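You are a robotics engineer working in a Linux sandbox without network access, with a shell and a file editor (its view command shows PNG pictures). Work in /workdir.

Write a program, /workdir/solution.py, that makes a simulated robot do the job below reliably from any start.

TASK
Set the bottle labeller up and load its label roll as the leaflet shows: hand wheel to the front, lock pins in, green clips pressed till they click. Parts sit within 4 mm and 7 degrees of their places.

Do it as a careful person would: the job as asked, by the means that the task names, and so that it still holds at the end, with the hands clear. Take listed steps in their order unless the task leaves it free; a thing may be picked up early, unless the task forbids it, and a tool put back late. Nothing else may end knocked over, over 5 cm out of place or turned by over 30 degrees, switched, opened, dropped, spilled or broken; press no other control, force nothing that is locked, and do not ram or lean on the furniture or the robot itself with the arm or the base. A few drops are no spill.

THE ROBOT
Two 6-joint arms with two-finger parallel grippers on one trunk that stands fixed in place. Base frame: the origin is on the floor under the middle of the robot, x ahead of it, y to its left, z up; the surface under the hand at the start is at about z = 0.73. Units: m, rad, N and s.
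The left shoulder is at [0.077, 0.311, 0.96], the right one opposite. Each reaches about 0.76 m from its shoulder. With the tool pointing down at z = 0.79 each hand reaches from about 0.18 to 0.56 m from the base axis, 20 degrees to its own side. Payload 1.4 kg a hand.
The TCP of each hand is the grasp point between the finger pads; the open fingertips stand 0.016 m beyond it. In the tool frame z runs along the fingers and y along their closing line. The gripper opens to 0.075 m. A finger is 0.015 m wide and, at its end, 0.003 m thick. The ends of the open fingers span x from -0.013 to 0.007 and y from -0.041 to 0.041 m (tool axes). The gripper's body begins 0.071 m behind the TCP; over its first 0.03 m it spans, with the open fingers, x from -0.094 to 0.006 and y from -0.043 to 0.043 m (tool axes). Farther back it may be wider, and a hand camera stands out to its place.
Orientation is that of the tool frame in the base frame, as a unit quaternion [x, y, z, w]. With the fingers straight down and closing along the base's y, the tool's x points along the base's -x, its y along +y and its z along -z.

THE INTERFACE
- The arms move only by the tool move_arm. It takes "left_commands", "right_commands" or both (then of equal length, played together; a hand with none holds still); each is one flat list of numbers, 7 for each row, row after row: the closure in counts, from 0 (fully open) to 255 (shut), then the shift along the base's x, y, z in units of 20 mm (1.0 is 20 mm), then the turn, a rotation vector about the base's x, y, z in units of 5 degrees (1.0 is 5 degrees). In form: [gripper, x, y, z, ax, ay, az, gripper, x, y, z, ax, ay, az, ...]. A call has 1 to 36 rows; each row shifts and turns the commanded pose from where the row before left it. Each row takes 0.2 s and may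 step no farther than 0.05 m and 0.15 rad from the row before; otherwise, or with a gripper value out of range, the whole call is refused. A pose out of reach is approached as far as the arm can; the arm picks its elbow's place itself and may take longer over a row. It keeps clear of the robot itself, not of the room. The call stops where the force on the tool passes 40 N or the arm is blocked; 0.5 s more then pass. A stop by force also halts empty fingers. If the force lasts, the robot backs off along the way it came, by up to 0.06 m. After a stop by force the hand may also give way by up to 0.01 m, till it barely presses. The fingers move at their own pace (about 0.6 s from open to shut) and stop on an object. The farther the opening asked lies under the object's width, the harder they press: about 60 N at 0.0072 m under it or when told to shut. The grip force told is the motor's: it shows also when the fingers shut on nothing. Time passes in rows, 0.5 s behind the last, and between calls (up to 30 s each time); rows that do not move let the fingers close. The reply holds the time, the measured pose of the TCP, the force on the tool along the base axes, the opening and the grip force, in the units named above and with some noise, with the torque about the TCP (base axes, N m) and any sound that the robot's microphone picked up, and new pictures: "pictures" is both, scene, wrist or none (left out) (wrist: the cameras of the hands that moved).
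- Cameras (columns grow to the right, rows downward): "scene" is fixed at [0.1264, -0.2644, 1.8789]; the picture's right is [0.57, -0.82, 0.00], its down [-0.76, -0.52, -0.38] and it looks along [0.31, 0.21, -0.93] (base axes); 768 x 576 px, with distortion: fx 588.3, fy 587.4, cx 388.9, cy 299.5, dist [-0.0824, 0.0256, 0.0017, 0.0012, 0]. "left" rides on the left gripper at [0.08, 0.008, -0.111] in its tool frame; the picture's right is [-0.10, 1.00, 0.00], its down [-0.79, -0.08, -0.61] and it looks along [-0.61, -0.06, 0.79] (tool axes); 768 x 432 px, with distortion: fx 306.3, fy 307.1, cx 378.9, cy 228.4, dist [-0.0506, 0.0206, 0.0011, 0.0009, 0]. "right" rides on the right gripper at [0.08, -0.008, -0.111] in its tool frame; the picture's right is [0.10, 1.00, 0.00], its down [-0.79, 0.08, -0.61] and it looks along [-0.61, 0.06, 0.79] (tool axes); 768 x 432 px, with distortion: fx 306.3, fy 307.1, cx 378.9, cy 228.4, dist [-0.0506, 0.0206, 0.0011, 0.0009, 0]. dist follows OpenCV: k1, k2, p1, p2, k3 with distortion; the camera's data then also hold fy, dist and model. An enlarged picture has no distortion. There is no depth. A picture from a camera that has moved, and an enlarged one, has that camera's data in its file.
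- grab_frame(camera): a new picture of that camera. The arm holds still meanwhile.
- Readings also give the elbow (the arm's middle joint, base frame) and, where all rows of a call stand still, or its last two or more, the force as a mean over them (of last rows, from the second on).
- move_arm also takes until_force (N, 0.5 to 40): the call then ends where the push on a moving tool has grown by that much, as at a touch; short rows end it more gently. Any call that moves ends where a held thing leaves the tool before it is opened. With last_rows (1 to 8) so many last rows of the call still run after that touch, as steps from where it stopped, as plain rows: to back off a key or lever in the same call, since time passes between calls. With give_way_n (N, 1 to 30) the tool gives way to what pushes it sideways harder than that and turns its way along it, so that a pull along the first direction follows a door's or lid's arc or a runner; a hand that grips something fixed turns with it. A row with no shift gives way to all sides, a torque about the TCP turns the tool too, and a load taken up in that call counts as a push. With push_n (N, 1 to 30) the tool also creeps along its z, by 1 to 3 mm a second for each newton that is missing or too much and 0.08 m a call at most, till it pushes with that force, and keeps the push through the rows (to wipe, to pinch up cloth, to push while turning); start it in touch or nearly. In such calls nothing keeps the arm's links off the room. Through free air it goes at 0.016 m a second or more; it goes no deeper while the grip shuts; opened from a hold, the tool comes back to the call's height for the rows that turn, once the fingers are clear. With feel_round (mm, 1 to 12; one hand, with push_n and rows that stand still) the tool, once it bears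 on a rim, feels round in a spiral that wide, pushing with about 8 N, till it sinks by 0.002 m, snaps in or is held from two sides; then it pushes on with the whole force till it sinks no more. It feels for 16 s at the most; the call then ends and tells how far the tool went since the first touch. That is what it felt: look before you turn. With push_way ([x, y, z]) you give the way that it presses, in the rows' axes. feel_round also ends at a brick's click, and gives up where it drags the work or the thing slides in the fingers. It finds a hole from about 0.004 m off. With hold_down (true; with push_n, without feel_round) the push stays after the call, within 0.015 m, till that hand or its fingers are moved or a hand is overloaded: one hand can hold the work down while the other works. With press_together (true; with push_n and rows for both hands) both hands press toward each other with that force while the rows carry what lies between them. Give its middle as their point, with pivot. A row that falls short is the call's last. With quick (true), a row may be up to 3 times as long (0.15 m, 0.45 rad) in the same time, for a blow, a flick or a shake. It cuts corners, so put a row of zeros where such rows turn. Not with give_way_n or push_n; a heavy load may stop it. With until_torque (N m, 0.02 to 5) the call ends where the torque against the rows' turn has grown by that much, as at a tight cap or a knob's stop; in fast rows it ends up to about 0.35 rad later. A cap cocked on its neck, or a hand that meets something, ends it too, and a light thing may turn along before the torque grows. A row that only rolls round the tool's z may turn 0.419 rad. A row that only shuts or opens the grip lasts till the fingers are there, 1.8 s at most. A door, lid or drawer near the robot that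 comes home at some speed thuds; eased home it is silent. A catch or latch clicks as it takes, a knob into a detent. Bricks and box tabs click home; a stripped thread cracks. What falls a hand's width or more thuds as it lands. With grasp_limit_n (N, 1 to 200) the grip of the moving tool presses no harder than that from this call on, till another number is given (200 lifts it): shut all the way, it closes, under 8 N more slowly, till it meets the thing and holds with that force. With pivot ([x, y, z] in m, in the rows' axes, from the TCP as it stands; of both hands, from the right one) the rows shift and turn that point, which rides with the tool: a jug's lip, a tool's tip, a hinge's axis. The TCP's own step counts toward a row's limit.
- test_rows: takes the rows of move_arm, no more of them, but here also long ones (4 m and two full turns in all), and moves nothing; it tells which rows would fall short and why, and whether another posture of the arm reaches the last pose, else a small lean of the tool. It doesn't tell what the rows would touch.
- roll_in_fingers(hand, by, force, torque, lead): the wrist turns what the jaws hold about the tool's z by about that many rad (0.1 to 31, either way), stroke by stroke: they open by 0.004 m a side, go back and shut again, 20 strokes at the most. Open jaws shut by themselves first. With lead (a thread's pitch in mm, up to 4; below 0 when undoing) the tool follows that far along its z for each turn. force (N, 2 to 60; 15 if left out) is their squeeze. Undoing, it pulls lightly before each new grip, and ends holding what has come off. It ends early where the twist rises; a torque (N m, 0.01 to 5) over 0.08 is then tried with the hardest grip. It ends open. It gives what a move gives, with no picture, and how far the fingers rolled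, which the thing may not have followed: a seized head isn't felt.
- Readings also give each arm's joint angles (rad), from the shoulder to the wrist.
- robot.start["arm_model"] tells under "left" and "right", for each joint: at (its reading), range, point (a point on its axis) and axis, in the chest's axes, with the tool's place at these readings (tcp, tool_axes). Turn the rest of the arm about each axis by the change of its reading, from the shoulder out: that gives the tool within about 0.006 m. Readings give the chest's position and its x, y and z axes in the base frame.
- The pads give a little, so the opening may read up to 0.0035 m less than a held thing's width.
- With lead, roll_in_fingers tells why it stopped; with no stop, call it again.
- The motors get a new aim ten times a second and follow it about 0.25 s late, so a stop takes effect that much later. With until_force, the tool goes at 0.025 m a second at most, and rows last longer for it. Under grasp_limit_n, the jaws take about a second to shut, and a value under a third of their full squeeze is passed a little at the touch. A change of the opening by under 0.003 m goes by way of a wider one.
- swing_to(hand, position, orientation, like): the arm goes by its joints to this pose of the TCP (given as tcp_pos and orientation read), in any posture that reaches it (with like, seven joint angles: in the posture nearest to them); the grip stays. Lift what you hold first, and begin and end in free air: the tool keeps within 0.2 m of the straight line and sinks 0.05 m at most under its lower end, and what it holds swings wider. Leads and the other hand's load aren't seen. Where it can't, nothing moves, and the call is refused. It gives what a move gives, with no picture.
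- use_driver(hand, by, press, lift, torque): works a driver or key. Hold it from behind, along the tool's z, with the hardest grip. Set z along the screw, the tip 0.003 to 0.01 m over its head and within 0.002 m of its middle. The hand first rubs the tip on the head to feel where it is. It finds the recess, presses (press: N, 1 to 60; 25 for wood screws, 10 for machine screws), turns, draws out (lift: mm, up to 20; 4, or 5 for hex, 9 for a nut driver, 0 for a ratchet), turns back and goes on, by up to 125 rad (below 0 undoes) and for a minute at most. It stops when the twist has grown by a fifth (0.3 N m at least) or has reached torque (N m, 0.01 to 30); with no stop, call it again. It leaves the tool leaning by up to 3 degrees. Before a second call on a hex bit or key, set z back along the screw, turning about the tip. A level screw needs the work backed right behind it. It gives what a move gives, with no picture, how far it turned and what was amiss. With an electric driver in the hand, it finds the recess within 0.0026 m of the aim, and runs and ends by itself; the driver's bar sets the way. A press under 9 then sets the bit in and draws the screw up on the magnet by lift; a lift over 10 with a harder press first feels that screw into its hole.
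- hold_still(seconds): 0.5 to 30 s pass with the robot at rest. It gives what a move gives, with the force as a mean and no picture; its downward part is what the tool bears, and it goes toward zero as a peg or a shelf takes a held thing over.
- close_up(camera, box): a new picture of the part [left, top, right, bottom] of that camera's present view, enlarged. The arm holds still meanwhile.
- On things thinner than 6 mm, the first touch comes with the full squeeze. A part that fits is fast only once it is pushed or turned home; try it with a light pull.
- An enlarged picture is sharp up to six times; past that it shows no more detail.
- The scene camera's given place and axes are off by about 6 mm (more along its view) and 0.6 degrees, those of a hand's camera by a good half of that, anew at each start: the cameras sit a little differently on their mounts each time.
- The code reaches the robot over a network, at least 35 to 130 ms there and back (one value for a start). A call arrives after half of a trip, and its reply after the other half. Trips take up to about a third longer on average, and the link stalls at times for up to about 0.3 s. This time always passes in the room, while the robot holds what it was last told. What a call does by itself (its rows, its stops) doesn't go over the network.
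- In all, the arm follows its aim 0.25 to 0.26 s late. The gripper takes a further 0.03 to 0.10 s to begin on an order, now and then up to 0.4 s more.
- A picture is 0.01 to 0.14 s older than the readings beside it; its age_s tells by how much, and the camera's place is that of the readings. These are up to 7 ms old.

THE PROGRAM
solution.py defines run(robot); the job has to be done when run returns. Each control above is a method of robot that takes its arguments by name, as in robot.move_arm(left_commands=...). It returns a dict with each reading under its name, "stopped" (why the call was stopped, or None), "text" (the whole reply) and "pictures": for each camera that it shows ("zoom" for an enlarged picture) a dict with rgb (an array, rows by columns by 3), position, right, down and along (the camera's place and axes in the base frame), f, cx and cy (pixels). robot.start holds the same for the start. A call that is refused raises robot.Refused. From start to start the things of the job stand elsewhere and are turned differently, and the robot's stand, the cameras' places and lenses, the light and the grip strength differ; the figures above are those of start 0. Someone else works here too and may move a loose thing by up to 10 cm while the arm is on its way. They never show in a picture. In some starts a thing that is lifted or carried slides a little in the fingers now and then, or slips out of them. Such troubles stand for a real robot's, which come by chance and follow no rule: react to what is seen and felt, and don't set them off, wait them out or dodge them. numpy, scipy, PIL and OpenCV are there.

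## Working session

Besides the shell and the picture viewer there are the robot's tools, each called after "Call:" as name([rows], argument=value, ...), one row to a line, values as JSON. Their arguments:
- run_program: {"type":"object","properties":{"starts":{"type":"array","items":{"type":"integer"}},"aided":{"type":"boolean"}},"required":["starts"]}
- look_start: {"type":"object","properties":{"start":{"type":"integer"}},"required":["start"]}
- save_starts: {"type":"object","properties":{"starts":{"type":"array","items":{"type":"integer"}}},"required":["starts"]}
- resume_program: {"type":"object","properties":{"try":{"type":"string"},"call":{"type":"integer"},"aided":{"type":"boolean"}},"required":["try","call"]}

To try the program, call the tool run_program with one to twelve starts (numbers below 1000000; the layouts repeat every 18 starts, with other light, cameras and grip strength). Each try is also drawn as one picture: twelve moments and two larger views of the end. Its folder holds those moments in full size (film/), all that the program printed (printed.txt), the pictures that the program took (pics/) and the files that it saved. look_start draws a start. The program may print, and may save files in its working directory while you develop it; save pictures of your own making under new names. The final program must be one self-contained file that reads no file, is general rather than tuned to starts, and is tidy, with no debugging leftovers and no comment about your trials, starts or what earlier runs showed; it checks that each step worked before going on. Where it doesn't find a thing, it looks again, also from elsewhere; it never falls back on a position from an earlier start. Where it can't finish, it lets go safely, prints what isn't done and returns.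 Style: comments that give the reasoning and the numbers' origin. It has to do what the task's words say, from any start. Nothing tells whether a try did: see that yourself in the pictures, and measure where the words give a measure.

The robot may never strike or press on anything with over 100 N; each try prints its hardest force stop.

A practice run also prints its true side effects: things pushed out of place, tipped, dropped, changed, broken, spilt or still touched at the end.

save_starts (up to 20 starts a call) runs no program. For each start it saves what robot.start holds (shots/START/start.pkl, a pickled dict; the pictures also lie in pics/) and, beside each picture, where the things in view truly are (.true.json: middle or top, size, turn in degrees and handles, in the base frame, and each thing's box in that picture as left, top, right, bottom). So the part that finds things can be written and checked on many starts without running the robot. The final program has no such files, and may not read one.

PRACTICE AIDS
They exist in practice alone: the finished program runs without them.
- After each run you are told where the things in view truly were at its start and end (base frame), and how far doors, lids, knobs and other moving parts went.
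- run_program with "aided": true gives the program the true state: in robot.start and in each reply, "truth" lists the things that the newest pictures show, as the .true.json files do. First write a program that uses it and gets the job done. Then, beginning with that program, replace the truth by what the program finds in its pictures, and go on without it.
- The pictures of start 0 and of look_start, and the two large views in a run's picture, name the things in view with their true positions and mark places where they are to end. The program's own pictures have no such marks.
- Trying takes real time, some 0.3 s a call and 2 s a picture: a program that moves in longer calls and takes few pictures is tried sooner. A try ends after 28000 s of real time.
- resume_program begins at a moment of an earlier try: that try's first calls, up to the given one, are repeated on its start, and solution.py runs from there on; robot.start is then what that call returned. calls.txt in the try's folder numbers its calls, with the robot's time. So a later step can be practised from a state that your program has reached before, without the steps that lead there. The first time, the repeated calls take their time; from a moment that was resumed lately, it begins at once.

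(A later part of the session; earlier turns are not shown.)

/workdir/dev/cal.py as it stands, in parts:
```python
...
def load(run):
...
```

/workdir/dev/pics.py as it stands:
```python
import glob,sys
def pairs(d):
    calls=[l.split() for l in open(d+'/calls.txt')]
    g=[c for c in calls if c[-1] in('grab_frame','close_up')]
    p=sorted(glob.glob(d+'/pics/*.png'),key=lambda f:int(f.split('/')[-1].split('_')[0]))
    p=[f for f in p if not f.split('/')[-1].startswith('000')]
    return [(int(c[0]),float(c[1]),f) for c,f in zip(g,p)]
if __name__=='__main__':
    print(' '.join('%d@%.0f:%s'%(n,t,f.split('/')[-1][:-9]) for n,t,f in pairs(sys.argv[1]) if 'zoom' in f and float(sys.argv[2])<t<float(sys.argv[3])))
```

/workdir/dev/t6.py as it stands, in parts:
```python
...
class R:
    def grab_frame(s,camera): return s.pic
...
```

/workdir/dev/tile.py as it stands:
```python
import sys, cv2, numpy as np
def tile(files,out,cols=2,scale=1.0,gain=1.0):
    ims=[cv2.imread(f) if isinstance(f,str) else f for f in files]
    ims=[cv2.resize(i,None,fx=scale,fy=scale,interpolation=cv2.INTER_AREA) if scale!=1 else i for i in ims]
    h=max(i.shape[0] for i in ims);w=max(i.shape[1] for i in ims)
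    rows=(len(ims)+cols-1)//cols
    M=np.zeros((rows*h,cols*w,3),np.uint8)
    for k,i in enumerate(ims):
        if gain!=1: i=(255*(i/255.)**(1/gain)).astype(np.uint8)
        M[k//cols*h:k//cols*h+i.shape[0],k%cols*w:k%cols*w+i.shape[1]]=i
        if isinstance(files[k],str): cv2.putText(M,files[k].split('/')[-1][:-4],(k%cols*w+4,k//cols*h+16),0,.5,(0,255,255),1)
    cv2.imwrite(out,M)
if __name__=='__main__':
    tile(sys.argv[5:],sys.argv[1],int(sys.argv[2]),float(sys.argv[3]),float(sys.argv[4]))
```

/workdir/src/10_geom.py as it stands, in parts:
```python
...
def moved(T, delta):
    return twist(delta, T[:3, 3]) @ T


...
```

Call:
run_program(starts=[195,196,197,198,199,200,201,202,203,204,205,206])

```text
start 195: the program ran to its end; ended at 956 s after 787 calls; force stops 0; side effects: none; picture: runs/045_start195/film.png
truly, at the start (base frame, m): yellow guide disc middle [0.4, 0.302, 0.772], turned -89.0 degrees; yellow guide disc middle [0.48, 0.303, 0.772], turned -89.0 degrees; label roll middle [0.482, 0.219, 0.766], turned 138.0 degrees; blue take-up spool middle [0.377, 0.055, 0.75], turned 6.0 degrees; red lock pin middle [0.59, 0.329, 0.77], turned -89.0 degrees; red lock pin middle [0.591, 0.274, 0.77], turned -89.0 degrees; side plate middle [0.554, -0.427, 0.765], turned -86.0 degrees; side plate middle [0.611, -0.424, 0.765], turned -86.0 degrees; orange drive roller middle [0.434, -0.462, 0.76], turned -86.0 degrees; black roller middle [0.401, -0.531, 0.744], turned -91.0 degrees; white peel plate middle [0.427, -0.329, 0.756], turned -86.0 degrees; green axle clip middle [0.552, -0.311, 0.745], turned 50.0 degrees; green axle clip middle [0.605, -0.321, 0.745], turned -86.0 degrees; pink cleaning cloth middle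 [0.43, 0.523, 0.755]; reel board middle [0.506, 0.253, 0.748], turned -89.0 degrees; washing tray middle [0.52, 0.52, 0.742], turned -90.0 degrees
truly, at the end (base frame, m): yellow guide disc middle [0.544, 0.043, 0.814], turned -90.0 degrees; yellow guide disc middle [0.496, 0.043, 0.814], turned -90.0 degrees; label roll middle [0.52, 0.043, 0.814], turned 90.0 degrees; blue take-up spool middle [0.52, -0.04, 0.814], turned 90.0 degrees; red lock pin middle [0.484, 0.043, 0.831], turned -131.0 degrees; red lock pin middle [0.484, -0.04, 0.831], turned -138.0 degrees; side plate middle [0.576, -0.17, 0.767], turned -90.0 degrees; side plate middle [0.464, -0.17, 0.767], turned -90.0 degrees; orange drive roller middle [0.513, -0.198, 0.781], turned -90.0 degrees; black roller middle [0.52, -0.158, 0.781], turned -90.0 degrees; white peel plate middle [0.52, -0.125, 0.781], turned -90.0 degrees; green axle clip middle [0.464, -0.178, 0.797], turned 90.0 degrees; green axle clip middle [0.576, -0.178, 0.797], turned -90.0 degrees; pink cleaning cloth middle [0.43, 0.523, 0.755]; roller board middle [0.492, -0.397, 0.74], turned -86.0 degrees; reel board middle [0.506, 0.253, 0.748], turned -89.0 degrees

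start 196: the program ran to its end; ended at 1040 s after 831 calls; force stops 0; side effects: none; picture: runs/045_start196/film.png
truly, at the start (base frame, m): yellow guide disc middle [0.4, 0.32, 0.772], turned -90.0 degrees; yellow guide disc middle [0.48, 0.32, 0.772], turned -90.0 degrees; label roll middle [0.42, 0.215, 0.766], turned -90.0 degrees; blue take-up spool middle [0.504, 0.202, 0.758], turned -150.0 degrees; red lock pin middle [0.59, 0.345, 0.77], turned -90.0 degrees; red lock pin middle [0.59, 0.29, 0.77], turned -90.0 degrees; side plate middle [0.55, -0.38, 0.765], turned -90.0 degrees; side plate middle [0.608, -0.38, 0.765], turned -90.0 degrees; orange drive roller middle [0.423, -0.459, 0.75], turned -103.0 degrees; black roller middle [0.32, -0.29, 0.744], turned 3.0 degrees; white peel plate middle [0.43, -0.273, 0.756], turned -90.0 degrees; green axle clip middle [0.545, -0.258, 0.745], turned -113.0 degrees; green axle clip middle [0.608, -0.277, 0.745], turned -90.0 degrees; pink cleaning cloth middle [0.43, 0.573, 0.755]; washing tray middle [0.52, 0.57, 0.742], turned -90.0 degrees; reel board middle [0.505, 0.27, 0.748], turned -90.0 degrees
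truly, at the end (base frame, m): yellow guide disc middle [0.544, 0.093, 0.814], turned -90.0 degrees; yellow guide disc middle [0.496, 0.093, 0.814], turned -90.0 degrees; label roll middle [0.52, 0.093, 0.814], turned -90.0 degrees; blue take-up spool middle [0.52, 0.01, 0.814], turned -90.0 degrees; red lock pin middle [0.484, 0.093, 0.831], turned -114.0 degrees; red lock pin middle [0.483, 0.011, 0.831], turned -113.0 degrees; side plate middle [0.576, -0.12, 0.767], turned -90.0 degrees; side plate middle [0.464, -0.12, 0.767], turned -90.0 degrees; orange drive roller middle [0.513, -0.148, 0.781], turned -90.0 degrees; black roller middle [0.52, -0.108, 0.781], turned 90.0 degrees; white peel plate middle [0.52, -0.075, 0.781], turned -90.0 degrees; green axle clip middle [0.576, -0.128, 0.797], turned -90.0 degrees; green axle clip middle [0.464, -0.128, 0.797], turned -90.0 degrees; pink cleaning cloth middle [0.43, 0.573, 0.755]; roller board middle [0.491, -0.345, 0.74], turned -90.0 degrees; reel board middle [0.504, 0.27, 0.748], turned -90.0 degrees

start 197: the program ran to its end; ended at 1004 s after 817 calls; force stops 0; side effects: none; picture: runs/045_start197/film.png
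truly, at the start (base frame, m): yellow guide disc middle [0.384, 0.225, 0.772], turned -92.0 degrees; yellow guide disc middle [0.464, 0.222, 0.772], turned -92.0 degrees; label roll middle [0.434, 0.119, 0.766], turned 97.0 degrees; blue take-up spool middle [0.558, 0.323, 0.75], turned 82.0 degrees; red lock pin middle [0.575, 0.243, 0.77], turned -92.0 degrees; red lock pin middle [0.573, 0.188, 0.77], turned -92.0 degrees; side plate middle [0.572, -0.482, 0.765], turned -86.0 degrees; side plate middle [0.63, -0.478, 0.765], turned -86.0 degrees; orange drive roller middle [0.411, -0.596, 0.751], turned -44.0 degrees; black roller middle [0.45, -0.447, 0.76], turned -86.0 degrees; white peel plate middle [0.445, -0.384, 0.756], turned -86.0 degrees; green axle clip middle [0.584, -0.374, 0.745], turned -107.0 degrees; green axle clip middle [0.623, -0.375, 0.745], turned -86.0 degrees; pink cleaning cloth middle [0.43, 0.473, 0.755]; washing tray middle [0.52, 0.47, 0.742], turned -90.0 degrees; reel board middle [0.487, 0.171, 0.748], turned -92.0 degrees
truly, at the end (base frame, m): yellow guide disc middle [0.544, -0.007, 0.814], turned -90.0 degrees; yellow guide disc middle [0.496, -0.007, 0.814], turned -90.0 degrees; label roll middle [0.52, -0.007, 0.814], turned 90.0 degrees; blue take-up spool middle [0.519, -0.09, 0.814], turned 90.0 degrees; red lock pin middle [0.484, -0.09, 0.831], turned -125.0 degrees; red lock pin middle [0.484, -0.006, 0.831], turned -114.0 degrees; side plate middle [0.576, -0.22, 0.767], turned -90.0 degrees; side plate middle [0.464, -0.22, 0.767], turned -90.0 degrees; orange drive roller middle [0.513, -0.248, 0.781], turned -91.0 degrees; black roller middle [0.52, -0.208, 0.781], turned -91.0 degrees; white peel plate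 middle [0.519, -0.175, 0.781], turned -90.0 degrees; green axle clip middle [0.576, -0.228, 0.797], turned -90.0 degrees; green axle clip middle [0.464, -0.228, 0.797], turned -90.0 degrees; pink cleaning cloth middle [0.43, 0.473, 0.755]; roller board middle [0.51, -0.451, 0.74], turned -86.0 degrees; washing tray middle [0.52, 0.47, 0.742], turned -90.0 degrees
right lock pin: the lock pin did not stay in its place

start 198: the program ran to its end; ended at 1038 s after 901 calls; force stops 0; side effects: none; picture: runs/045_start198/film.png
truly, at the start (base frame, m): yellow guide disc middle [0.345, 0.457, 0.772], turned -91.0 degrees; yellow guide disc middle [0.425, 0.456, 0.772], turned -91.0 degrees; label roll middle [0.363, 0.352, 0.766], turned -91.0 degrees; blue take-up spool middle [0.585, 0.304, 0.755], turned 19.0 degrees; red lock pin middle [0.535, 0.479, 0.77], turned -91.0 degrees; red lock pin middle [0.535, 0.424, 0.77], turned -91.0 degrees; side plate middle [0.5, -0.28, 0.765], turned -90.0 degrees; side plate middle [0.558, -0.28, 0.765], turned -90.0 degrees; orange drive roller middle [0.391, -0.275, 0.755], turned -85.0 degrees; black roller middle [0.392, -0.386, 0.744], turned 110.0 degrees; white peel plate middle [0.38, -0.173, 0.756], turned -90.0 degrees; green axle clip middle [0.5, -0.177, 0.745], turned -90.0 degrees; green axle clip middle [0.558, -0.177, 0.745], turned -90.0 degrees; roller board middle [0.44, -0.245, 0.74], turned -90.0 degrees; reel board middle [0.449, 0.406, 0.748], turned -91.0 degrees; pink cleaning cloth middle [0.38, 0.673, 0.755]
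truly, at the end (base frame, m): yellow guide disc middle [0.494, 0.193, 0.814], turned -90.0 degrees; yellow guide disc middle [0.446, 0.193, 0.814], turned -90.0 degrees; label roll middle [0.47, 0.193, 0.814], turned -90.0 degrees; blue take-up spool middle [0.47, 0.11, 0.814], turned 90.0 degrees; red lock pin middle [0.434, 0.111, 0.831], turned -152.0 degrees; red lock pin middle [0.434, 0.193, 0.831], turned -159.0 degrees; side plate middle [0.526, -0.02, 0.767], turned -90.0 degrees; side plate middle [0.414, -0.02, 0.767], turned -90.0 degrees; orange drive roller middle [0.462, -0.048, 0.781], turned -90.0 degrees; black roller middle [0.469, -0.008, 0.781], turned 90.0 degrees; white peel plate middle [0.471, 0.025, 0.781], turned -90.0 degrees; green axle clip middle [0.526, -0.028, 0.797], turned -90.0 degrees; green axle clip middle [0.414, -0.028, 0.797], turned -90.0 degrees; reel board middle [0.449, 0.406, 0.748], turned -91.0 degrees; roller board middle [0.44, -0.245, 0.74], turned -90.0 degrees; pink cleaning cloth middle [0.38, 0.673, 0.755]

start 199: the program ran to its end; ended at 1063 s after 784 calls; force stops 0; side effects: none; picture: runs/045_start199/film.png
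truly, at the start (base frame, m): yellow guide disc middle [0.389, 0.324, 0.772], turned -87.0 degrees; yellow guide disc middle [0.469, 0.327, 0.772], turned -87.0 degrees; label roll middle [0.489, 0.235, 0.767], turned -153.0 degrees; blue take-up spool middle [0.34, 0.108, 0.75], turned 167.0 degrees; red lock pin middle [0.578, 0.357, 0.77], turned -87.0 degrees; red lock pin middle [0.58, 0.302, 0.77], turned -87.0 degrees; side plate middle [0.55, -0.38, 0.765], turned -90.0 degrees; side plate middle [0.608, -0.38, 0.765], turned -90.0 degrees; orange drive roller middle [0.48, -0.45, 0.752], turned 155.0 degrees; black roller middle [0.351, -0.05, 0.744], turned 19.0 degrees; white peel plate middle [0.43, -0.273, 0.756], turned -90.0 degrees; green axle clip middle [0.55, -0.277, 0.745], turned -90.0 degrees; green axle clip middle [0.614, -0.247, 0.745], turned 59.0 degrees; labeller base middle [0.52, -0.025, 0.782], turned -90.0 degrees; reel board middle [0.496, 0.278, 0.748], turned -87.0 degrees; roller board middle [0.49, -0.345, 0.74], turned -90.0 degrees
truly, at the end (base frame, m): yellow guide disc middle [0.544, 0.093, 0.814], turned -90.0 degrees; yellow guide disc middle [0.496, 0.093, 0.814], turned -90.0 degrees; label roll middle [0.52, 0.093, 0.814], turned -90.0 degrees; blue take-up spool middle [0.52, 0.01, 0.814], turned -90.0 degrees; red lock pin middle [0.484, 0.093, 0.831], turned -42.0 degrees; red lock pin middle [0.484, 0.01, 0.831], turned -30.0 degrees; side plate middle [0.576, -0.12, 0.767], turned -90.0 degrees; side plate middle [0.464, -0.12, 0.767], turned -90.0 degrees; orange drive roller middle [0.513, -0.148, 0.781], turned -90.0 degrees; black roller middle [0.52, -0.108, 0.781], turned -90.0 degrees; white peel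 plate middle [0.52, -0.075, 0.781], turned -90.0 degrees; green axle clip middle [0.464, -0.128, 0.797], turned -90.0 degrees; green axle clip middle [0.576, -0.128, 0.797], turned 90.0 degrees; pink cleaning cloth middle [0.43, 0.573, 0.755]; roller board middle [0.49, -0.345, 0.74], turned -90.0 degrees; reel board middle [0.496, 0.278, 0.748], turned -87.0 degrees

start 200: the program ran to its end; ended at 1073 s after 867 calls; force stops 0; side effects: none; picture: runs/045_start200/film.png
truly, at the start (base frame, m): yellow guide disc middle [0.387, 0.361, 0.772], turned -93.0 degrees; yellow guide disc middle [0.467, 0.357, 0.772], turned -93.0 degrees; label roll middle [0.424, 0.304, 0.766], turned -86.0 degrees; blue take-up spool middle [0.377, 0.05, 0.75], turned -58.0 degrees; red lock pin middle [0.578, 0.376, 0.77], turned -93.0 degrees; red lock pin middle [0.575, 0.321, 0.77], turned -93.0 degrees; side plate middle [0.539, -0.378, 0.765], turned -88.0 degrees; side plate middle [0.597, -0.376, 0.765], turned -88.0 degrees; orange drive roller middle [0.654, -0.415, 0.747], turned -2.0 degrees; black roller middle [0.452, -0.444, 0.752], turned 103.0 degrees; white peel plate middle [0.414, -0.276, 0.756], turned -88.0 degrees; green axle clip middle [0.534, -0.275, 0.745], turned -88.0 degrees; green axle clip middle [0.592, -0.273, 0.745], turned -88.0 degrees; pink cleaning cloth middle [0.43, 0.573, 0.755]; reel board middle [0.489, 0.305, 0.748], turned -93.0 degrees; washing tray middle [0.52, 0.57, 0.742], turned -90.0 degrees
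truly, at the end (base frame, m): yellow guide disc middle [0.544, 0.093, 0.814], turned -90.0 degrees; yellow guide disc middle [0.496, 0.093, 0.814], turned -89.0 degrees; label roll middle [0.52, 0.093, 0.814], turned -90.0 degrees; blue take-up spool middle [0.52, 0.01, 0.814], turned -90.0 degrees; red lock pin middle [0.484, 0.01, 0.831], turned -66.0 degrees; red lock pin middle [0.484, 0.093, 0.831], turned -53.0 degrees; side plate middle [0.576, -0.12, 0.767], turned -90.0 degrees; side plate middle [0.464, -0.12, 0.767], turned -90.0 degrees; orange drive roller middle [0.513, -0.148, 0.781], turned -90.0 degrees; black roller middle [0.52, -0.108, 0.781], turned 90.0 degrees; white peel plate middle [0.519, -0.075, 0.781], turned -91.0 degrees; green axle clip middle [0.576, -0.128, 0.797], turned -90.0 degrees; green axle clip middle [0.464, -0.128, 0.797], turned -90.0 degrees; roller board middle [0.478, -0.346, 0.74], turned -88.0 degrees; pink cleaning cloth middle [0.43, 0.573, 0.755]; reel board middle [0.489, 0.305, 0.748], turned -93.0 degrees
orange roller: the fingers did not get round the orange roller

start 201: the program ran to its end; ended at 1067 s after 828 calls; force stops 1, the hardest at 40 N; side effects: none; picture: runs/045_start201/film.png
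truly, at the start (base frame, m): yellow guide disc middle [0.428, 0.287, 0.772], turned -94.0 degrees; yellow guide disc middle [0.508, 0.281, 0.772], turned -94.0 degrees; label roll middle [0.467, 0.175, 0.766], turned 66.0 degrees; blue take-up spool middle [0.37, -0.001, 0.75], turned -44.0 degrees; red lock pin middle [0.619, 0.297, 0.77], turned -94.0 degrees; red lock pin middle [0.615, 0.242, 0.77], turned -94.0 degrees; side plate middle [0.55, -0.48, 0.765], turned -90.0 degrees; side plate middle [0.608, -0.48, 0.765], turned -90.0 degrees; orange drive roller middle [0.394, -0.592, 0.747], turned -54.0 degrees; black roller middle [0.318, -0.442, 0.744], turned 0.0 degrees; white peel plate middle [0.43, -0.373, 0.756], turned -90.0 degrees; green axle clip middle [0.539, -0.345, 0.745], turned 77.0 degrees; green axle clip middle [0.615, -0.351, 0.745], turned 135.0 degrees; labeller base middle [0.52, -0.125, 0.782], turned -90.0 degrees; roller board middle [0.49, -0.445, 0.74], turned -90.0 degrees; reel board middle [0.529, 0.229, 0.748], turned -94.0 degrees
truly, at the end (base frame, m): yellow guide disc middle [0.544, -0.007, 0.814], turned -90.0 degrees; yellow guide disc middle [0.495, -0.007, 0.814], turned -90.0 degrees; label roll middle [0.52, -0.007, 0.814], turned 90.0 degrees; blue take-up spool middle [0.519, -0.09, 0.814], turned -90.0 degrees; red lock pin middle [0.484, -0.09, 0.831], turned -126.0 degrees; red lock pin middle [0.484, -0.007, 0.831], turned -102.0 degrees; side plate middle [0.576, -0.22, 0.767], turned -90.0 degrees; side plate middle [0.464, -0.22, 0.767], turned -90.0 degrees; orange drive roller middle [0.513, -0.248, 0.781], turned -90.0 degrees; black roller middle [0.52, -0.208, 0.781], turned 90.0 degrees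; white peel plate middle [0.519, -0.175, 0.781], turned -90.0 degrees; green axle clip middle [0.576, -0.228, 0.797], turned 90.0 degrees; green axle clip middle [0.464, -0.228, 0.797], turned 90.0 degrees; pink cleaning cloth middle [0.43, 0.473, 0.755]; roller board middle [0.489, -0.445, 0.74], turned -90.0 degrees; washing tray middle [0.52, 0.47, 0.742], turned -90.0 degrees
black roller: the right arm was stopped on its way

start 202: the program ran to its end; ended at 884 s after 717 calls; force stops 0; side effects: none; picture: runs/045_start202/film.png
truly, at the start (base frame, m): yellow guide disc middle [0.427, 0.367, 0.772], turned -88.0 degrees; yellow guide disc middle [0.507, 0.37, 0.772], turned -88.0 degrees; label roll middle [0.495, 0.259, 0.766], turned -50.0 degrees; blue take-up spool middle [0.331, 0.05, 0.75], turned -60.0 degrees; red lock pin middle [0.616, 0.4, 0.77], turned -88.0 degrees; red lock pin middle [0.618, 0.345, 0.77], turned -88.0 degrees; side plate middle [0.55, -0.38, 0.765], turned -90.0 degrees; side plate middle [0.608, -0.38, 0.765], turned -90.0 degrees; orange drive roller middle [0.459, -0.457, 0.752], turned -55.0 degrees; black roller middle [0.372, -0.34, 0.757], turned 90.0 degrees; white peel plate middle [0.43, -0.273, 0.756], turned -90.0 degrees; green axle clip middle [0.55, -0.277, 0.745], turned -90.0 degrees; green axle clip middle [0.608, -0.277, 0.745], turned -90.0 degrees; roller board middle [0.49, -0.345, 0.74], turned -90.0 degrees; pink cleaning cloth middle [0.43, 0.573, 0.755]; labeller base middle [0.52, -0.025, 0.782], turned -90.0 degrees
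truly, at the end (base frame, m): yellow guide disc middle [0.544, 0.093, 0.814], turned -90.0 degrees; yellow guide disc middle [0.496, 0.093, 0.814], turned -90.0 degrees; label roll middle [0.52, 0.093, 0.814], turned -90.0 degrees; blue take-up spool middle [0.52, 0.01, 0.814], turned -90.0 degrees; red lock pin middle [0.484, 0.093, 0.831], turned -102.0 degrees; red lock pin middle [0.484, 0.011, 0.831], turned -90.0 degrees; side plate middle [0.576, -0.12, 0.767], turned -90.0 degrees; side plate middle [0.464, -0.12, 0.767], turned -90.0 degrees; orange drive roller middle [0.513, -0.148, 0.781], turned -90.0 degrees; black roller middle [0.52, -0.108, 0.781], turned 90.0 degrees; white peel plate middle [0.52, -0.075, 0.781], turned -90.0 degrees; green axle clip middle [0.576, -0.128, 0.797], turned -90.0 degrees; green axle clip middle [0.464, -0.128, 0.797], turned -90.0 degrees; pink cleaning cloth middle [0.43, 0.573, 0.755]; roller board middle [0.49, -0.345, 0.74], turned -90.0 degrees; reel board middle [0.534, 0.321, 0.748], turned -88.0 degrees

start 203: the program ran to its end; ended at 955 s after 716 calls; force stops 0; side effects: none; picture: runs/045_start203/film.png
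truly, at the start (base frame, m): yellow guide disc middle [0.401, 0.285, 0.772], turned -95.0 degrees; yellow guide disc middle [0.481, 0.278, 0.772], turned -95.0 degrees; label roll middle [0.413, 0.178, 0.766], turned -95.0 degrees; blue take-up spool middle [0.613, 0.184, 0.758], turned 150.0 degrees; red lock pin middle [0.592, 0.294, 0.77], turned -95.0 degrees; red lock pin middle [0.588, 0.24, 0.77], turned -95.0 degrees; side plate middle [0.55, -0.48, 0.765], turned -90.0 degrees; side plate middle [0.608, -0.48, 0.765], turned -90.0 degrees; orange drive roller middle [0.382, -0.59, 0.75], turned -169.0 degrees; black roller middle [0.386, -0.229, 0.744], turned 18.0 degrees; white peel plate middle [0.43, -0.373, 0.756], turned -90.0 degrees; green axle clip middle [0.554, -0.354, 0.745], turned -107.0 degrees; green axle clip middle [0.608, -0.377, 0.745], turned -90.0 degrees; pink cleaning cloth middle [0.43, 0.473, 0.755]; washing tray middle [0.52, 0.47, 0.742], turned -90.0 degrees; reel board middle [0.502, 0.226, 0.748], turned -95.0 degrees
truly, at the end (base frame, m): yellow guide disc middle [0.544, -0.007, 0.814], turned -90.0 degrees; yellow guide disc middle [0.496, -0.007, 0.814], turned -90.0 degrees; label roll middle [0.52, -0.007, 0.814], turned -90.0 degrees; blue take-up spool middle [0.52, -0.09, 0.814], turned 90.0 degrees; red lock pin middle [0.484, -0.091, 0.831], turned -130.0 degrees; red lock pin middle [0.484, -0.007, 0.831], turned -52.0 degrees; side plate middle [0.576, -0.22, 0.767], turned -90.0 degrees; side plate middle [0.464, -0.22, 0.767], turned -90.0 degrees; orange drive roller middle [0.513, -0.248, 0.781], turned -90.0 degrees; black roller middle [0.52, -0.208, 0.781], turned 90.0 degrees; white peel plate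 middle [0.52, -0.175, 0.781], turned -90.0 degrees; green axle clip middle [0.576, -0.228, 0.797], turned -90.0 degrees; green axle clip middle [0.464, -0.228, 0.797], turned -90.0 degrees; pink cleaning cloth middle [0.43, 0.473, 0.755]; roller board middle [0.49, -0.445, 0.74], turned -90.0 degrees; washing tray middle [0.52, 0.47, 0.742], turned -90.0 degrees

start 204: the program ran to its end; ended at 980 s after 779 calls; force stops 0; side effects: none; picture: runs/045_start204/film.png
truly, at the start (base frame, m): yellow guide disc middle [0.335, 0.445, 0.772], turned -90.0 degrees; yellow guide disc middle [0.415, 0.445, 0.772], turned -90.0 degrees; label roll middle [0.396, 0.377, 0.766], turned -177.0 degrees; blue take-up spool middle [0.644, 0.354, 0.75], turned -44.0 degrees; red lock pin middle [0.525, 0.47, 0.77], turned -90.0 degrees; red lock pin middle [0.525, 0.415, 0.77], turned -90.0 degrees; side plate middle [0.502, -0.279, 0.765], turned -87.0 degrees; side plate middle [0.56, -0.277, 0.765], turned -87.0 degrees; orange drive roller middle [0.45, -0.384, 0.751], turned 140.0 degrees; black roller middle [0.38, -0.242, 0.76], turned -87.0 degrees; white peel plate middle [0.377, -0.178, 0.756], turned -87.0 degrees; green axle clip middle [0.497, -0.177, 0.745], turned -87.0 degrees; green axle clip middle [0.555, -0.174, 0.745], turned -87.0 degrees; reel board middle [0.44, 0.395, 0.748], turned -90.0 degrees; pink cleaning cloth middle [0.38, 0.673, 0.755]; roller board middle [0.44, -0.247, 0.74], turned -87.0 degrees
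truly, at the end (base frame, m): yellow guide disc middle [0.446, 0.193, 0.814], turned -90.0 degrees; yellow guide disc middle [0.494, 0.193, 0.814], turned -90.0 degrees; label roll middle [0.47, 0.193, 0.814], turned 90.0 degrees; blue take-up spool middle [0.47, 0.11, 0.814], turned -90.0 degrees; red lock pin middle [0.434, 0.194, 0.831], turned -54.0 degrees; red lock pin middle [0.434, 0.111, 0.831], turned -41.0 degrees; side plate middle [0.526, -0.02, 0.767], turned -90.0 degrees; side plate middle [0.414, -0.019, 0.767], turned -90.0 degrees; orange drive roller middle [0.463, -0.048, 0.781], turned 90.0 degrees; black roller middle [0.47, -0.008, 0.781], turned -90.0 degrees; white peel plate middle [0.47, 0.025, 0.781], turned -90.0 degrees; green axle clip middle [0.526, -0.028, 0.797], turned -90.0 degrees; green axle clip middle [0.414, -0.027, 0.797], turned -90.0 degrees; reel board middle [0.44, 0.395, 0.748], turned -90.0 degrees; roller board middle [0.441, -0.247, 0.74], turned -87.0 degrees; pink cleaning cloth middle [0.38, 0.673, 0.755]

start 205: the program ran to its end; ended at 953 s after 761 calls; force stops 0; side effects: none; picture: runs/045_start205/film.png
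truly, at the start (base frame, m): yellow guide disc middle [0.382, 0.361, 0.772], turned -94.0 degrees; yellow guide disc middle [0.462, 0.356, 0.772], turned -94.0 degrees; label roll middle [0.395, 0.255, 0.766], turned -94.0 degrees; blue take-up spool middle [0.515, 0.329, 0.758], turned -166.0 degrees; red lock pin middle [0.573, 0.374, 0.77], turned -94.0 degrees; red lock pin middle [0.57, 0.319, 0.77], turned -94.0 degrees; side plate middle [0.55, -0.38, 0.765], turned -90.0 degrees; side plate middle [0.608, -0.38, 0.765], turned -90.0 degrees; orange drive roller middle [0.41, -0.479, 0.751], turned -25.0 degrees; black roller middle [0.344, -0.177, 0.744], turned -33.0 degrees; white peel plate middle [0.43, -0.273, 0.756], turned -90.0 degrees; green axle clip middle [0.55, -0.277, 0.745], turned -90.0 degrees; green axle clip middle [0.608, -0.277, 0.745], turned -90.0 degrees; roller board middle [0.49, -0.345, 0.74], turned -90.0 degrees; reel board middle [0.483, 0.305, 0.748], turned -94.0 degrees; labeller base middle [0.52, -0.025, 0.782], turned -90.0 degrees
truly, at the end (base frame, m): yellow guide disc middle [0.544, 0.093, 0.814], turned -90.0 degrees; yellow guide disc middle [0.495, 0.093, 0.814], turned -90.0 degrees; label roll middle [0.52, 0.093, 0.814], turned -90.0 degrees; blue take-up spool middle [0.52, 0.01, 0.814], turned -90.0 degrees; red lock pin middle [0.484, 0.011, 0.831], turned -151.0 degrees; red lock pin middle [0.483, 0.093, 0.831], turned -136.0 degrees; side plate middle [0.576, -0.12, 0.767], turned -90.0 degrees; side plate middle [0.464, -0.119, 0.767], turned -90.0 degrees; orange drive roller middle [0.513, -0.148, 0.781], turned -91.0 degrees; black roller middle [0.52, -0.107, 0.781], turned -90.0 degrees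; white peel plate middle [0.52, -0.075, 0.781], turned -90.0 degrees; green axle clip middle [0.576, -0.128, 0.797], turned -90.0 degrees; green axle clip middle [0.464, -0.127, 0.797], turned -90.0 degrees; pink cleaning cloth middle [0.43, 0.573, 0.755]; roller board middle [0.489, -0.345, 0.74], turned -90.0 degrees; reel board middle [0.483, 0.304, 0.748], turned -94.0 degrees
black roller: the black roller is not where it was

start 206: the program ran to its end; ended at 905 s after 717 calls; force stops 0; side effects: none; picture: runs/045_start206/film.png
truly, at the start (base frame, m): yellow guide disc middle [0.389, 0.404, 0.772], turned -90.0 degrees; yellow guide disc middle [0.469, 0.404, 0.772], turned -90.0 degrees; label roll middle [0.447, 0.305, 0.766], turned -97.0 degrees; blue take-up spool middle [0.339, 0.305, 0.754], turned 73.0 degrees; red lock pin middle [0.579, 0.43, 0.77], turned -90.0 degrees; red lock pin middle [0.58, 0.375, 0.77], turned -90.0 degrees; side plate middle [0.55, -0.33, 0.765], turned -90.0 degrees; side plate middle [0.608, -0.33, 0.765], turned -90.0 degrees; orange drive roller middle [0.428, -0.357, 0.76], turned -90.0 degrees; black roller middle [0.47, -0.445, 0.744], turned 66.0 degrees; white peel plate middle [0.43, -0.223, 0.756], turned -90.0 degrees; green axle clip middle [0.55, -0.227, 0.745], turned -90.0 degrees; green axle clip middle [0.608, -0.227, 0.745], turned -90.0 degrees; roller board middle [0.49, -0.295, 0.74], turned -90.0 degrees; labeller base middle [0.52, 0.025, 0.782], turned -90.0 degrees; reel board middle [0.495, 0.355, 0.748], turned -90.0 degrees
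truly, at the end (base frame, m): yellow guide disc middle [0.544, 0.143, 0.814], turned -90.0 degrees; yellow guide disc middle [0.496, 0.143, 0.814], turned -90.0 degrees; label roll middle [0.52, 0.143, 0.814], turned -90.0 degrees; blue take-up spool middle [0.519, 0.06, 0.814], turned 90.0 degrees; red lock pin middle [0.484, 0.143, 0.831], turned -128.0 degrees; red lock pin middle [0.484, 0.06, 0.831], turned -126.0 degrees; side plate middle [0.576, -0.07, 0.767], turned -90.0 degrees; side plate middle [0.464, -0.07, 0.767], turned -90.0 degrees; orange drive roller middle [0.512, -0.098, 0.781], turned -90.0 degrees; black roller middle [0.519, -0.058, 0.781], turned 89.0 degrees; white peel plate middle [0.52, -0.025, 0.781], turned -90.0 degrees; green axle clip middle [0.576, -0.078, 0.797], turned -90.0 degrees; green axle clip middle [0.464, -0.078, 0.797], turned -90.0 degrees; reel board middle [0.495, 0.355, 0.748], turned -90.0 degrees; roller board middle [0.49, -0.295, 0.74], turned -90.0 degrees; pink cleaning cloth middle [0.43, 0.623, 0.755]
spool: the spool slipped out of the fingers
```

```bash
cd /workdir
ls runs/045_start201 runs/045_start201/film; cat runs/045_start201/printed.txt; head -3 runs/045_start201/calls.txt; grep -viE "^ *[0-9]+ +[0-9.]+( s)? +(move_arm|grab_frame|close_up)$" runs/045_start201/calls.txt | head; python3 dev/pics.py runs/045_start201 150 420
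```

```text
runs/045_start201:
calls.txt
film
film.png
pics
printed.txt
solution.py

runs/045_start201/film:
00_0s.png
01_55s.png
02_98s.png
03_129s.png
04_181s.png
05_259s.png
06_361s.png
07_497s.png
08_683s.png
09_805s.png
10_942s.png
11_1067s.png
black roller: the right arm was stopped on its way
1 2.7 s move_arm
2 8.3 s move_arm
3 10.0 s move_arm
83@150:101 94@160:114 98@165:118 101@171:122 104@174:125 126@200:149 129@206:153 132@209:156 139@215:163 150@226:175 154@230:180 157@237:183 160@241:186 166@252:193 169@256:196 183@274:212 186@280:215 189@282:218 202@295:232 205@297:235 210@302:240 220@312:251 224@317:255 227@325:259 230@329:262 247@350:280 250@356:283 253@359:286 268@373:302 275@380:309 288@392:323 298@402:334 302@407:338 305@412:341 308@415:344
```

View /workdir/runs/045_start201/film.png

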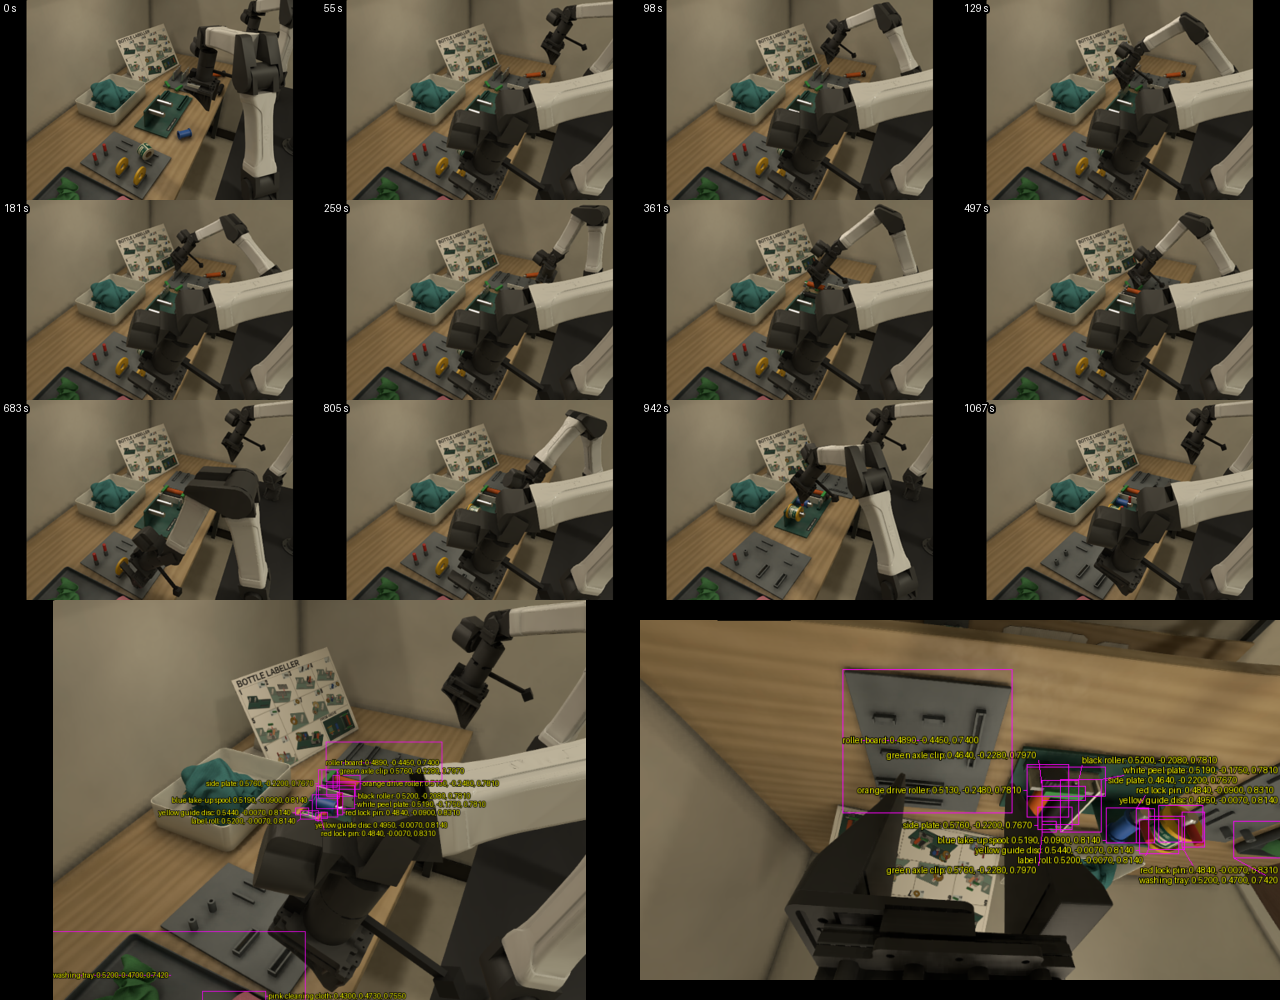

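```bash
cd /workdir && sed -n 153,186p runs/045_start201/calls.txt | tr '\n' ';'; echo; cd runs/045_start201/pics; for n in 179 182 185 192 195 211; do python3 -c "
import json,numpy as np; d=json.load(open('${n}_right.json')); print($n, np.round(d['position'],3), np.round(d['along'],2), np.round(d['right'],2))"; done; cd /workdir; python3 dev/tile.py /tmp/a.png 2 1 1.5 runs/045_start201/pics/{182,185,192,195}_right.png; grep -l STOPPED runs/0{3[0-9],4[0-9]}_start*/log.txt 2>/dev/null
```

```text
153 230.1 s grab_frame;154 230.2 s close_up;155 237.2 s move_arm;156 237.3 s grab_frame;157 237.4 s close_up;158 241.1 s move_arm;159 241.3 s grab_frame;160 241.4 s close_up;161 243.9 s move_arm;162 245.8 s move_arm;163 247.9 s move_arm;164 251.3 s move_arm;165 251.4 s grab_frame;166 251.6 s close_up;167 255.7 s move_arm;168 255.8 s grab_frame;169 256.0 s close_up;170 258.6 s move_arm;171 259.6 s move_arm;172 261.7 s move_arm;173 262.7 s move_arm;174 263.7 s move_arm;175 264.8 s move_arm;176 265.9 s move_arm;177 266.9 s move_arm;178 267.9 s move_arm;179 269.6 s move_arm;180 271.2 s move_arm;181 273.4 s move_arm;182 273.6 s grab_frame;183 273.7 s close_up;184 279.6 s move_arm;185 279.8 s grab_frame;186 279.9 s close_up;
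179 [ 0.326 -0.233  0.892] [ 0.92  0.04 -0.39] [-0.05  1.   -0.02]
182 [ 0.292 -0.306  0.891] [ 0.16 -0.85 -0.5 ] [0.98 0.08 0.17]
185 [ 0.295 -0.31   0.846] [ 0.12 -0.87 -0.48] [0.99 0.05 0.14]
192 [ 0.304 -0.288  0.861] [ 0.09 -0.95 -0.31] [0.99 0.04 0.16]
195 [ 0.3   -0.294  0.822] [ 0.07 -0.95 -0.31] [0.99 0.03 0.12]
211 [ 0.299 -0.298  0.84 ] [ 0.08 -0.94 -0.32] [0.99 0.04 0.12]
runs/030_start3/log.txt
runs/031_start100/log.txt
runs/031_start107/log.txt
runs/035_start121/log.txt
runs/035_start122/log.txt
runs/037_start138/log.txt
runs/041_start164/log.txt
runs/043_start172/log.txt
runs/043_start177/log.txt
```

View /tmp/a.png

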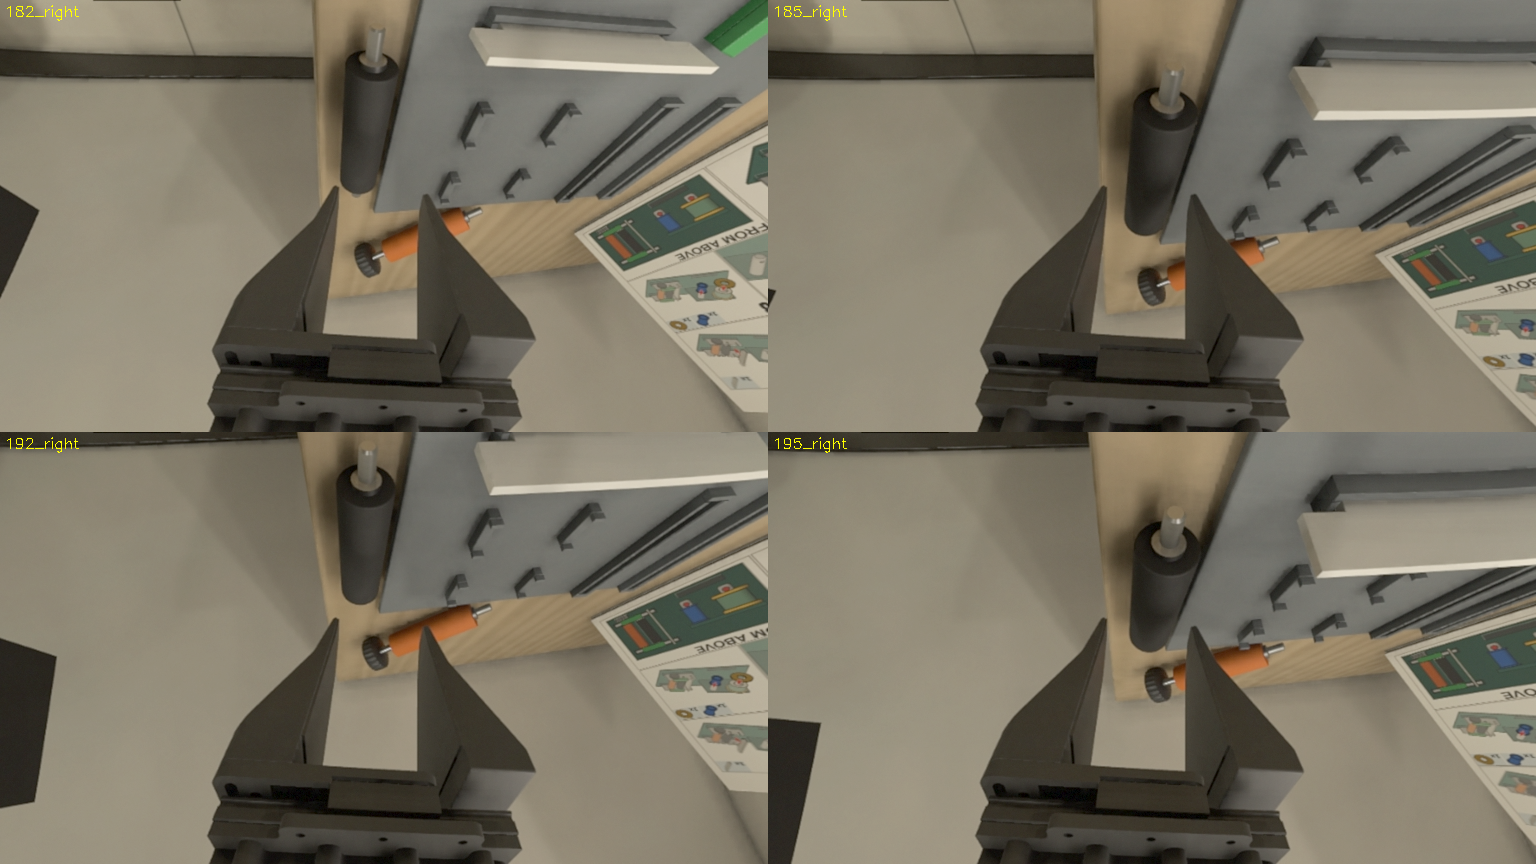

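```bash
cd /workdir && cmp solution.py dev/final_045.py && cat > solution.py <<'E'
def run(robot):
    print(robot.start['text'][:900])
    r = robot.grab_frame(camera='scene')
E
```

```text
(no output)
```

Call:
resume_program(try="045_start201", call=161)

```text
start 201: the program ran to its end; ended at 244 s after 1 calls; force stops 0; side effects: none; picture: runs/046_start201/film.png
truly, at the start (base frame, m): yellow guide disc middle [0.428, 0.287, 0.772], turned -94.0 degrees; yellow guide disc middle [0.508, 0.281, 0.772], turned -94.0 degrees; label roll middle [0.467, 0.175, 0.766], turned 66.0 degrees; blue take-up spool middle [0.37, -0.001, 0.75], turned -44.0 degrees; red lock pin middle [0.619, 0.297, 0.77], turned -94.0 degrees; red lock pin middle [0.615, 0.242, 0.77], turned -94.0 degrees; side plate middle [0.55, -0.48, 0.765], turned -90.0 degrees; side plate middle [0.608, -0.48, 0.765], turned -90.0 degrees; orange drive roller middle [0.394, -0.592, 0.747], turned -54.0 degrees; black roller middle [0.318, -0.442, 0.744], turned 0.0 degrees; white peel plate middle [0.43, -0.373, 0.756], turned -90.0 degrees; green axle clip middle [0.539, -0.345, 0.745], turned 77.0 degrees; green axle clip middle [0.615, -0.351, 0.745], turned 135.0 degrees; labeller base middle [0.52, -0.125, 0.782], turned -90.0 degrees; roller board middle [0.49, -0.445, 0.74], turned -90.0 degrees; reel board middle [0.529, 0.229, 0.748], turned -94.0 degrees
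truly, at the end (base frame, m): yellow guide disc middle [0.428, 0.287, 0.772], turned -94.0 degrees; yellow guide disc middle [0.508, 0.281, 0.772], turned -94.0 degrees; label roll middle [0.467, 0.175, 0.766], turned 66.0 degrees; blue take-up spool middle [0.37, -0.001, 0.75], turned -44.0 degrees; red lock pin middle [0.619, 0.297, 0.77], turned -94.0 degrees; red lock pin middle [0.615, 0.242, 0.77], turned -94.0 degrees; side plate middle [0.576, -0.22, 0.767], turned -90.0 degrees; side plate middle [0.464, -0.22, 0.767], turned -90.0 degrees; orange drive roller middle [0.394, -0.592, 0.747], turned -54.0 degrees; black roller middle [0.318, -0.442, 0.744], turned 0.0 degrees; white peel plate middle [0.429, -0.373, 0.756], turned -90.0 degrees; green axle clip middle [0.538, -0.345, 0.745], turned 77.0 degrees; green axle clip middle [0.614, -0.351, 0.745], turned 135.0 degrees; roller board middle [0.489, -0.445, 0.74], turned -90.0 degrees; pink cleaning cloth middle [0.43, 0.473, 0.755]; washing tray middle [0.52, 0.47, 0.742], turned -90.0 degrees
t: 243.9
left_tcp_pos: [0.2703, 0.4016, 0.9632]
left_orientation: [0.004, 0.983, -0.008, 0.181]
left_force: [0.1, 0.2, 0.2]
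left_moment: [0.01, 0.05, 0.02]
left_finger_gap: 0.0747
left_gripper_force: 0.0
left_joint angles: [-0.496, -0.295, 0.0, 2.138, 0.983, 1.386, -0.475]
left_elbow: [0.0095, 0.272, 1.2142]
right_tcp_pos: [0.3173, -0.4328, 0.775]
right_orientation: [0.72, 0.657, -0.078, 0.209]
right_force: [0.9, -1.2, -0.4]
right_moment: [0.02, 0.05, 0.02]
right_finger_gap: 0.0404
right_gripper_force: 0.0
right_joint angles: [-0.44, 0.223, 0.0, 2.541, 0.038, 1.871, 1.171]
right_elbow: [0.1289, -0.3332, 1.2176]
right joints allow a turn about the tool's z of: [0.873, -3.491]
chest position: [-0.0, 0.0001, 0.9601]
chest axes: [[1.0, 0.0, 0.0], [0.0, 1.0, 0.0], [0.0, 0.0, 1.0]]
```

Call:
resume_program(try="045_start201", call=162)

```text
start 201: the program ran to its end; ended at 246 s after 1 calls; force stops 1, the hardest at 40 N; side effects: none; picture: runs/047_start201/film.png
truly, at the start (base frame, m): yellow guide disc middle [0.428, 0.287, 0.772], turned -94.0 degrees; yellow guide disc middle [0.508, 0.281, 0.772], turned -94.0 degrees; label roll middle [0.467, 0.175, 0.766], turned 66.0 degrees; blue take-up spool middle [0.37, -0.001, 0.75], turned -44.0 degrees; red lock pin middle [0.619, 0.297, 0.77], turned -94.0 degrees; red lock pin middle [0.615, 0.242, 0.77], turned -94.0 degrees; side plate middle [0.55, -0.48, 0.765], turned -90.0 degrees; side plate middle [0.608, -0.48, 0.765], turned -90.0 degrees; orange drive roller middle [0.394, -0.592, 0.747], turned -54.0 degrees; black roller middle [0.318, -0.442, 0.744], turned 0.0 degrees; white peel plate middle [0.43, -0.373, 0.756], turned -90.0 degrees; green axle clip middle [0.539, -0.345, 0.745], turned 77.0 degrees; green axle clip middle [0.615, -0.351, 0.745], turned 135.0 degrees; labeller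 base middle [0.52, -0.125, 0.782], turned -90.0 degrees; roller board middle [0.49, -0.445, 0.74], turned -90.0 degrees; reel board middle [0.529, 0.229, 0.748], turned -94.0 degrees
truly, at the end (base frame, m): yellow guide disc middle [0.428, 0.287, 0.772], turned -94.0 degrees; yellow guide disc middle [0.508, 0.281, 0.772], turned -94.0 degrees; label roll middle [0.467, 0.175, 0.766], turned 66.0 degrees; blue take-up spool middle [0.37, -0.001, 0.75], turned -44.0 degrees; red lock pin middle [0.619, 0.297, 0.77], turned -94.0 degrees; red lock pin middle [0.615, 0.242, 0.77], turned -94.0 degrees; side plate middle [0.576, -0.22, 0.767], turned -90.0 degrees; side plate middle [0.464, -0.22, 0.767], turned -90.0 degrees; orange drive roller middle [0.394, -0.592, 0.747], turned -54.0 degrees; black roller middle [0.318, -0.442, 0.744], turned 0.0 degrees; white peel plate middle [0.429, -0.373, 0.756], turned -90.0 degrees; green axle clip middle [0.538, -0.345, 0.745], turned 77.0 degrees; green axle clip middle [0.614, -0.351, 0.745], turned 135.0 degrees; roller board middle [0.489, -0.445, 0.74], turned -90.0 degrees; pink cleaning cloth middle [0.43, 0.473, 0.755]; washing tray middle [0.52, 0.47, 0.742], turned -90.0 degrees
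t: 245.8
left_tcp_pos: [0.2703, 0.4016, 0.9632]
left_orientation: [0.004, 0.983, -0.008, 0.181]
left_force: [0.1, 0.4, 0.1]
left_moment: [0.0, 0.02, -0.01]
left_finger_gap: 0.0747
left_gripper_force: 0.0
left_joint angles: [-0.496, -0.295, 0.0, 2.138, 0.983, 1.386, -0.475]
left_elbow: [0.0095, 0.272, 1.2142]
right_tcp_pos: [0.3156, -0.438, 0.7481]
right_orientation: [0.721, 0.657, -0.083, 0.203]
right_force: [-0.2, 0.1, 3.2]
right_moment: [-0.05, 0.06, -0.05]
right_finger_gap: 0.0404
right_gripper_force: 0.0
right_joint angles: [-0.459, 0.347, 0.0, 2.546, -0.082, 1.871, 1.155]
right_elbow: [0.1559, -0.3492, 1.2086]
right joints allow a turn about the tool's z of: [0.873, -3.491]
chest position: [-0.0001, 0.0002, 0.9601]
chest axes: [[1.0, 0.0, 0.0001], [0.0, 1.0, -0.0001], [-0.0001, 0.0001, 1.0]]
stops so far: 1, the hardest at 40 N
stopped in row 7 (right hand): the force on the tool pa
```

```bash
cd /workdir && cp dev/final_045.py solution.py; ls -d runs/04[67]*; ls runs/047*/pics | tail -4
```

```text
runs/046_start201
runs/047_start201
191_scene.json
191_scene.png
```

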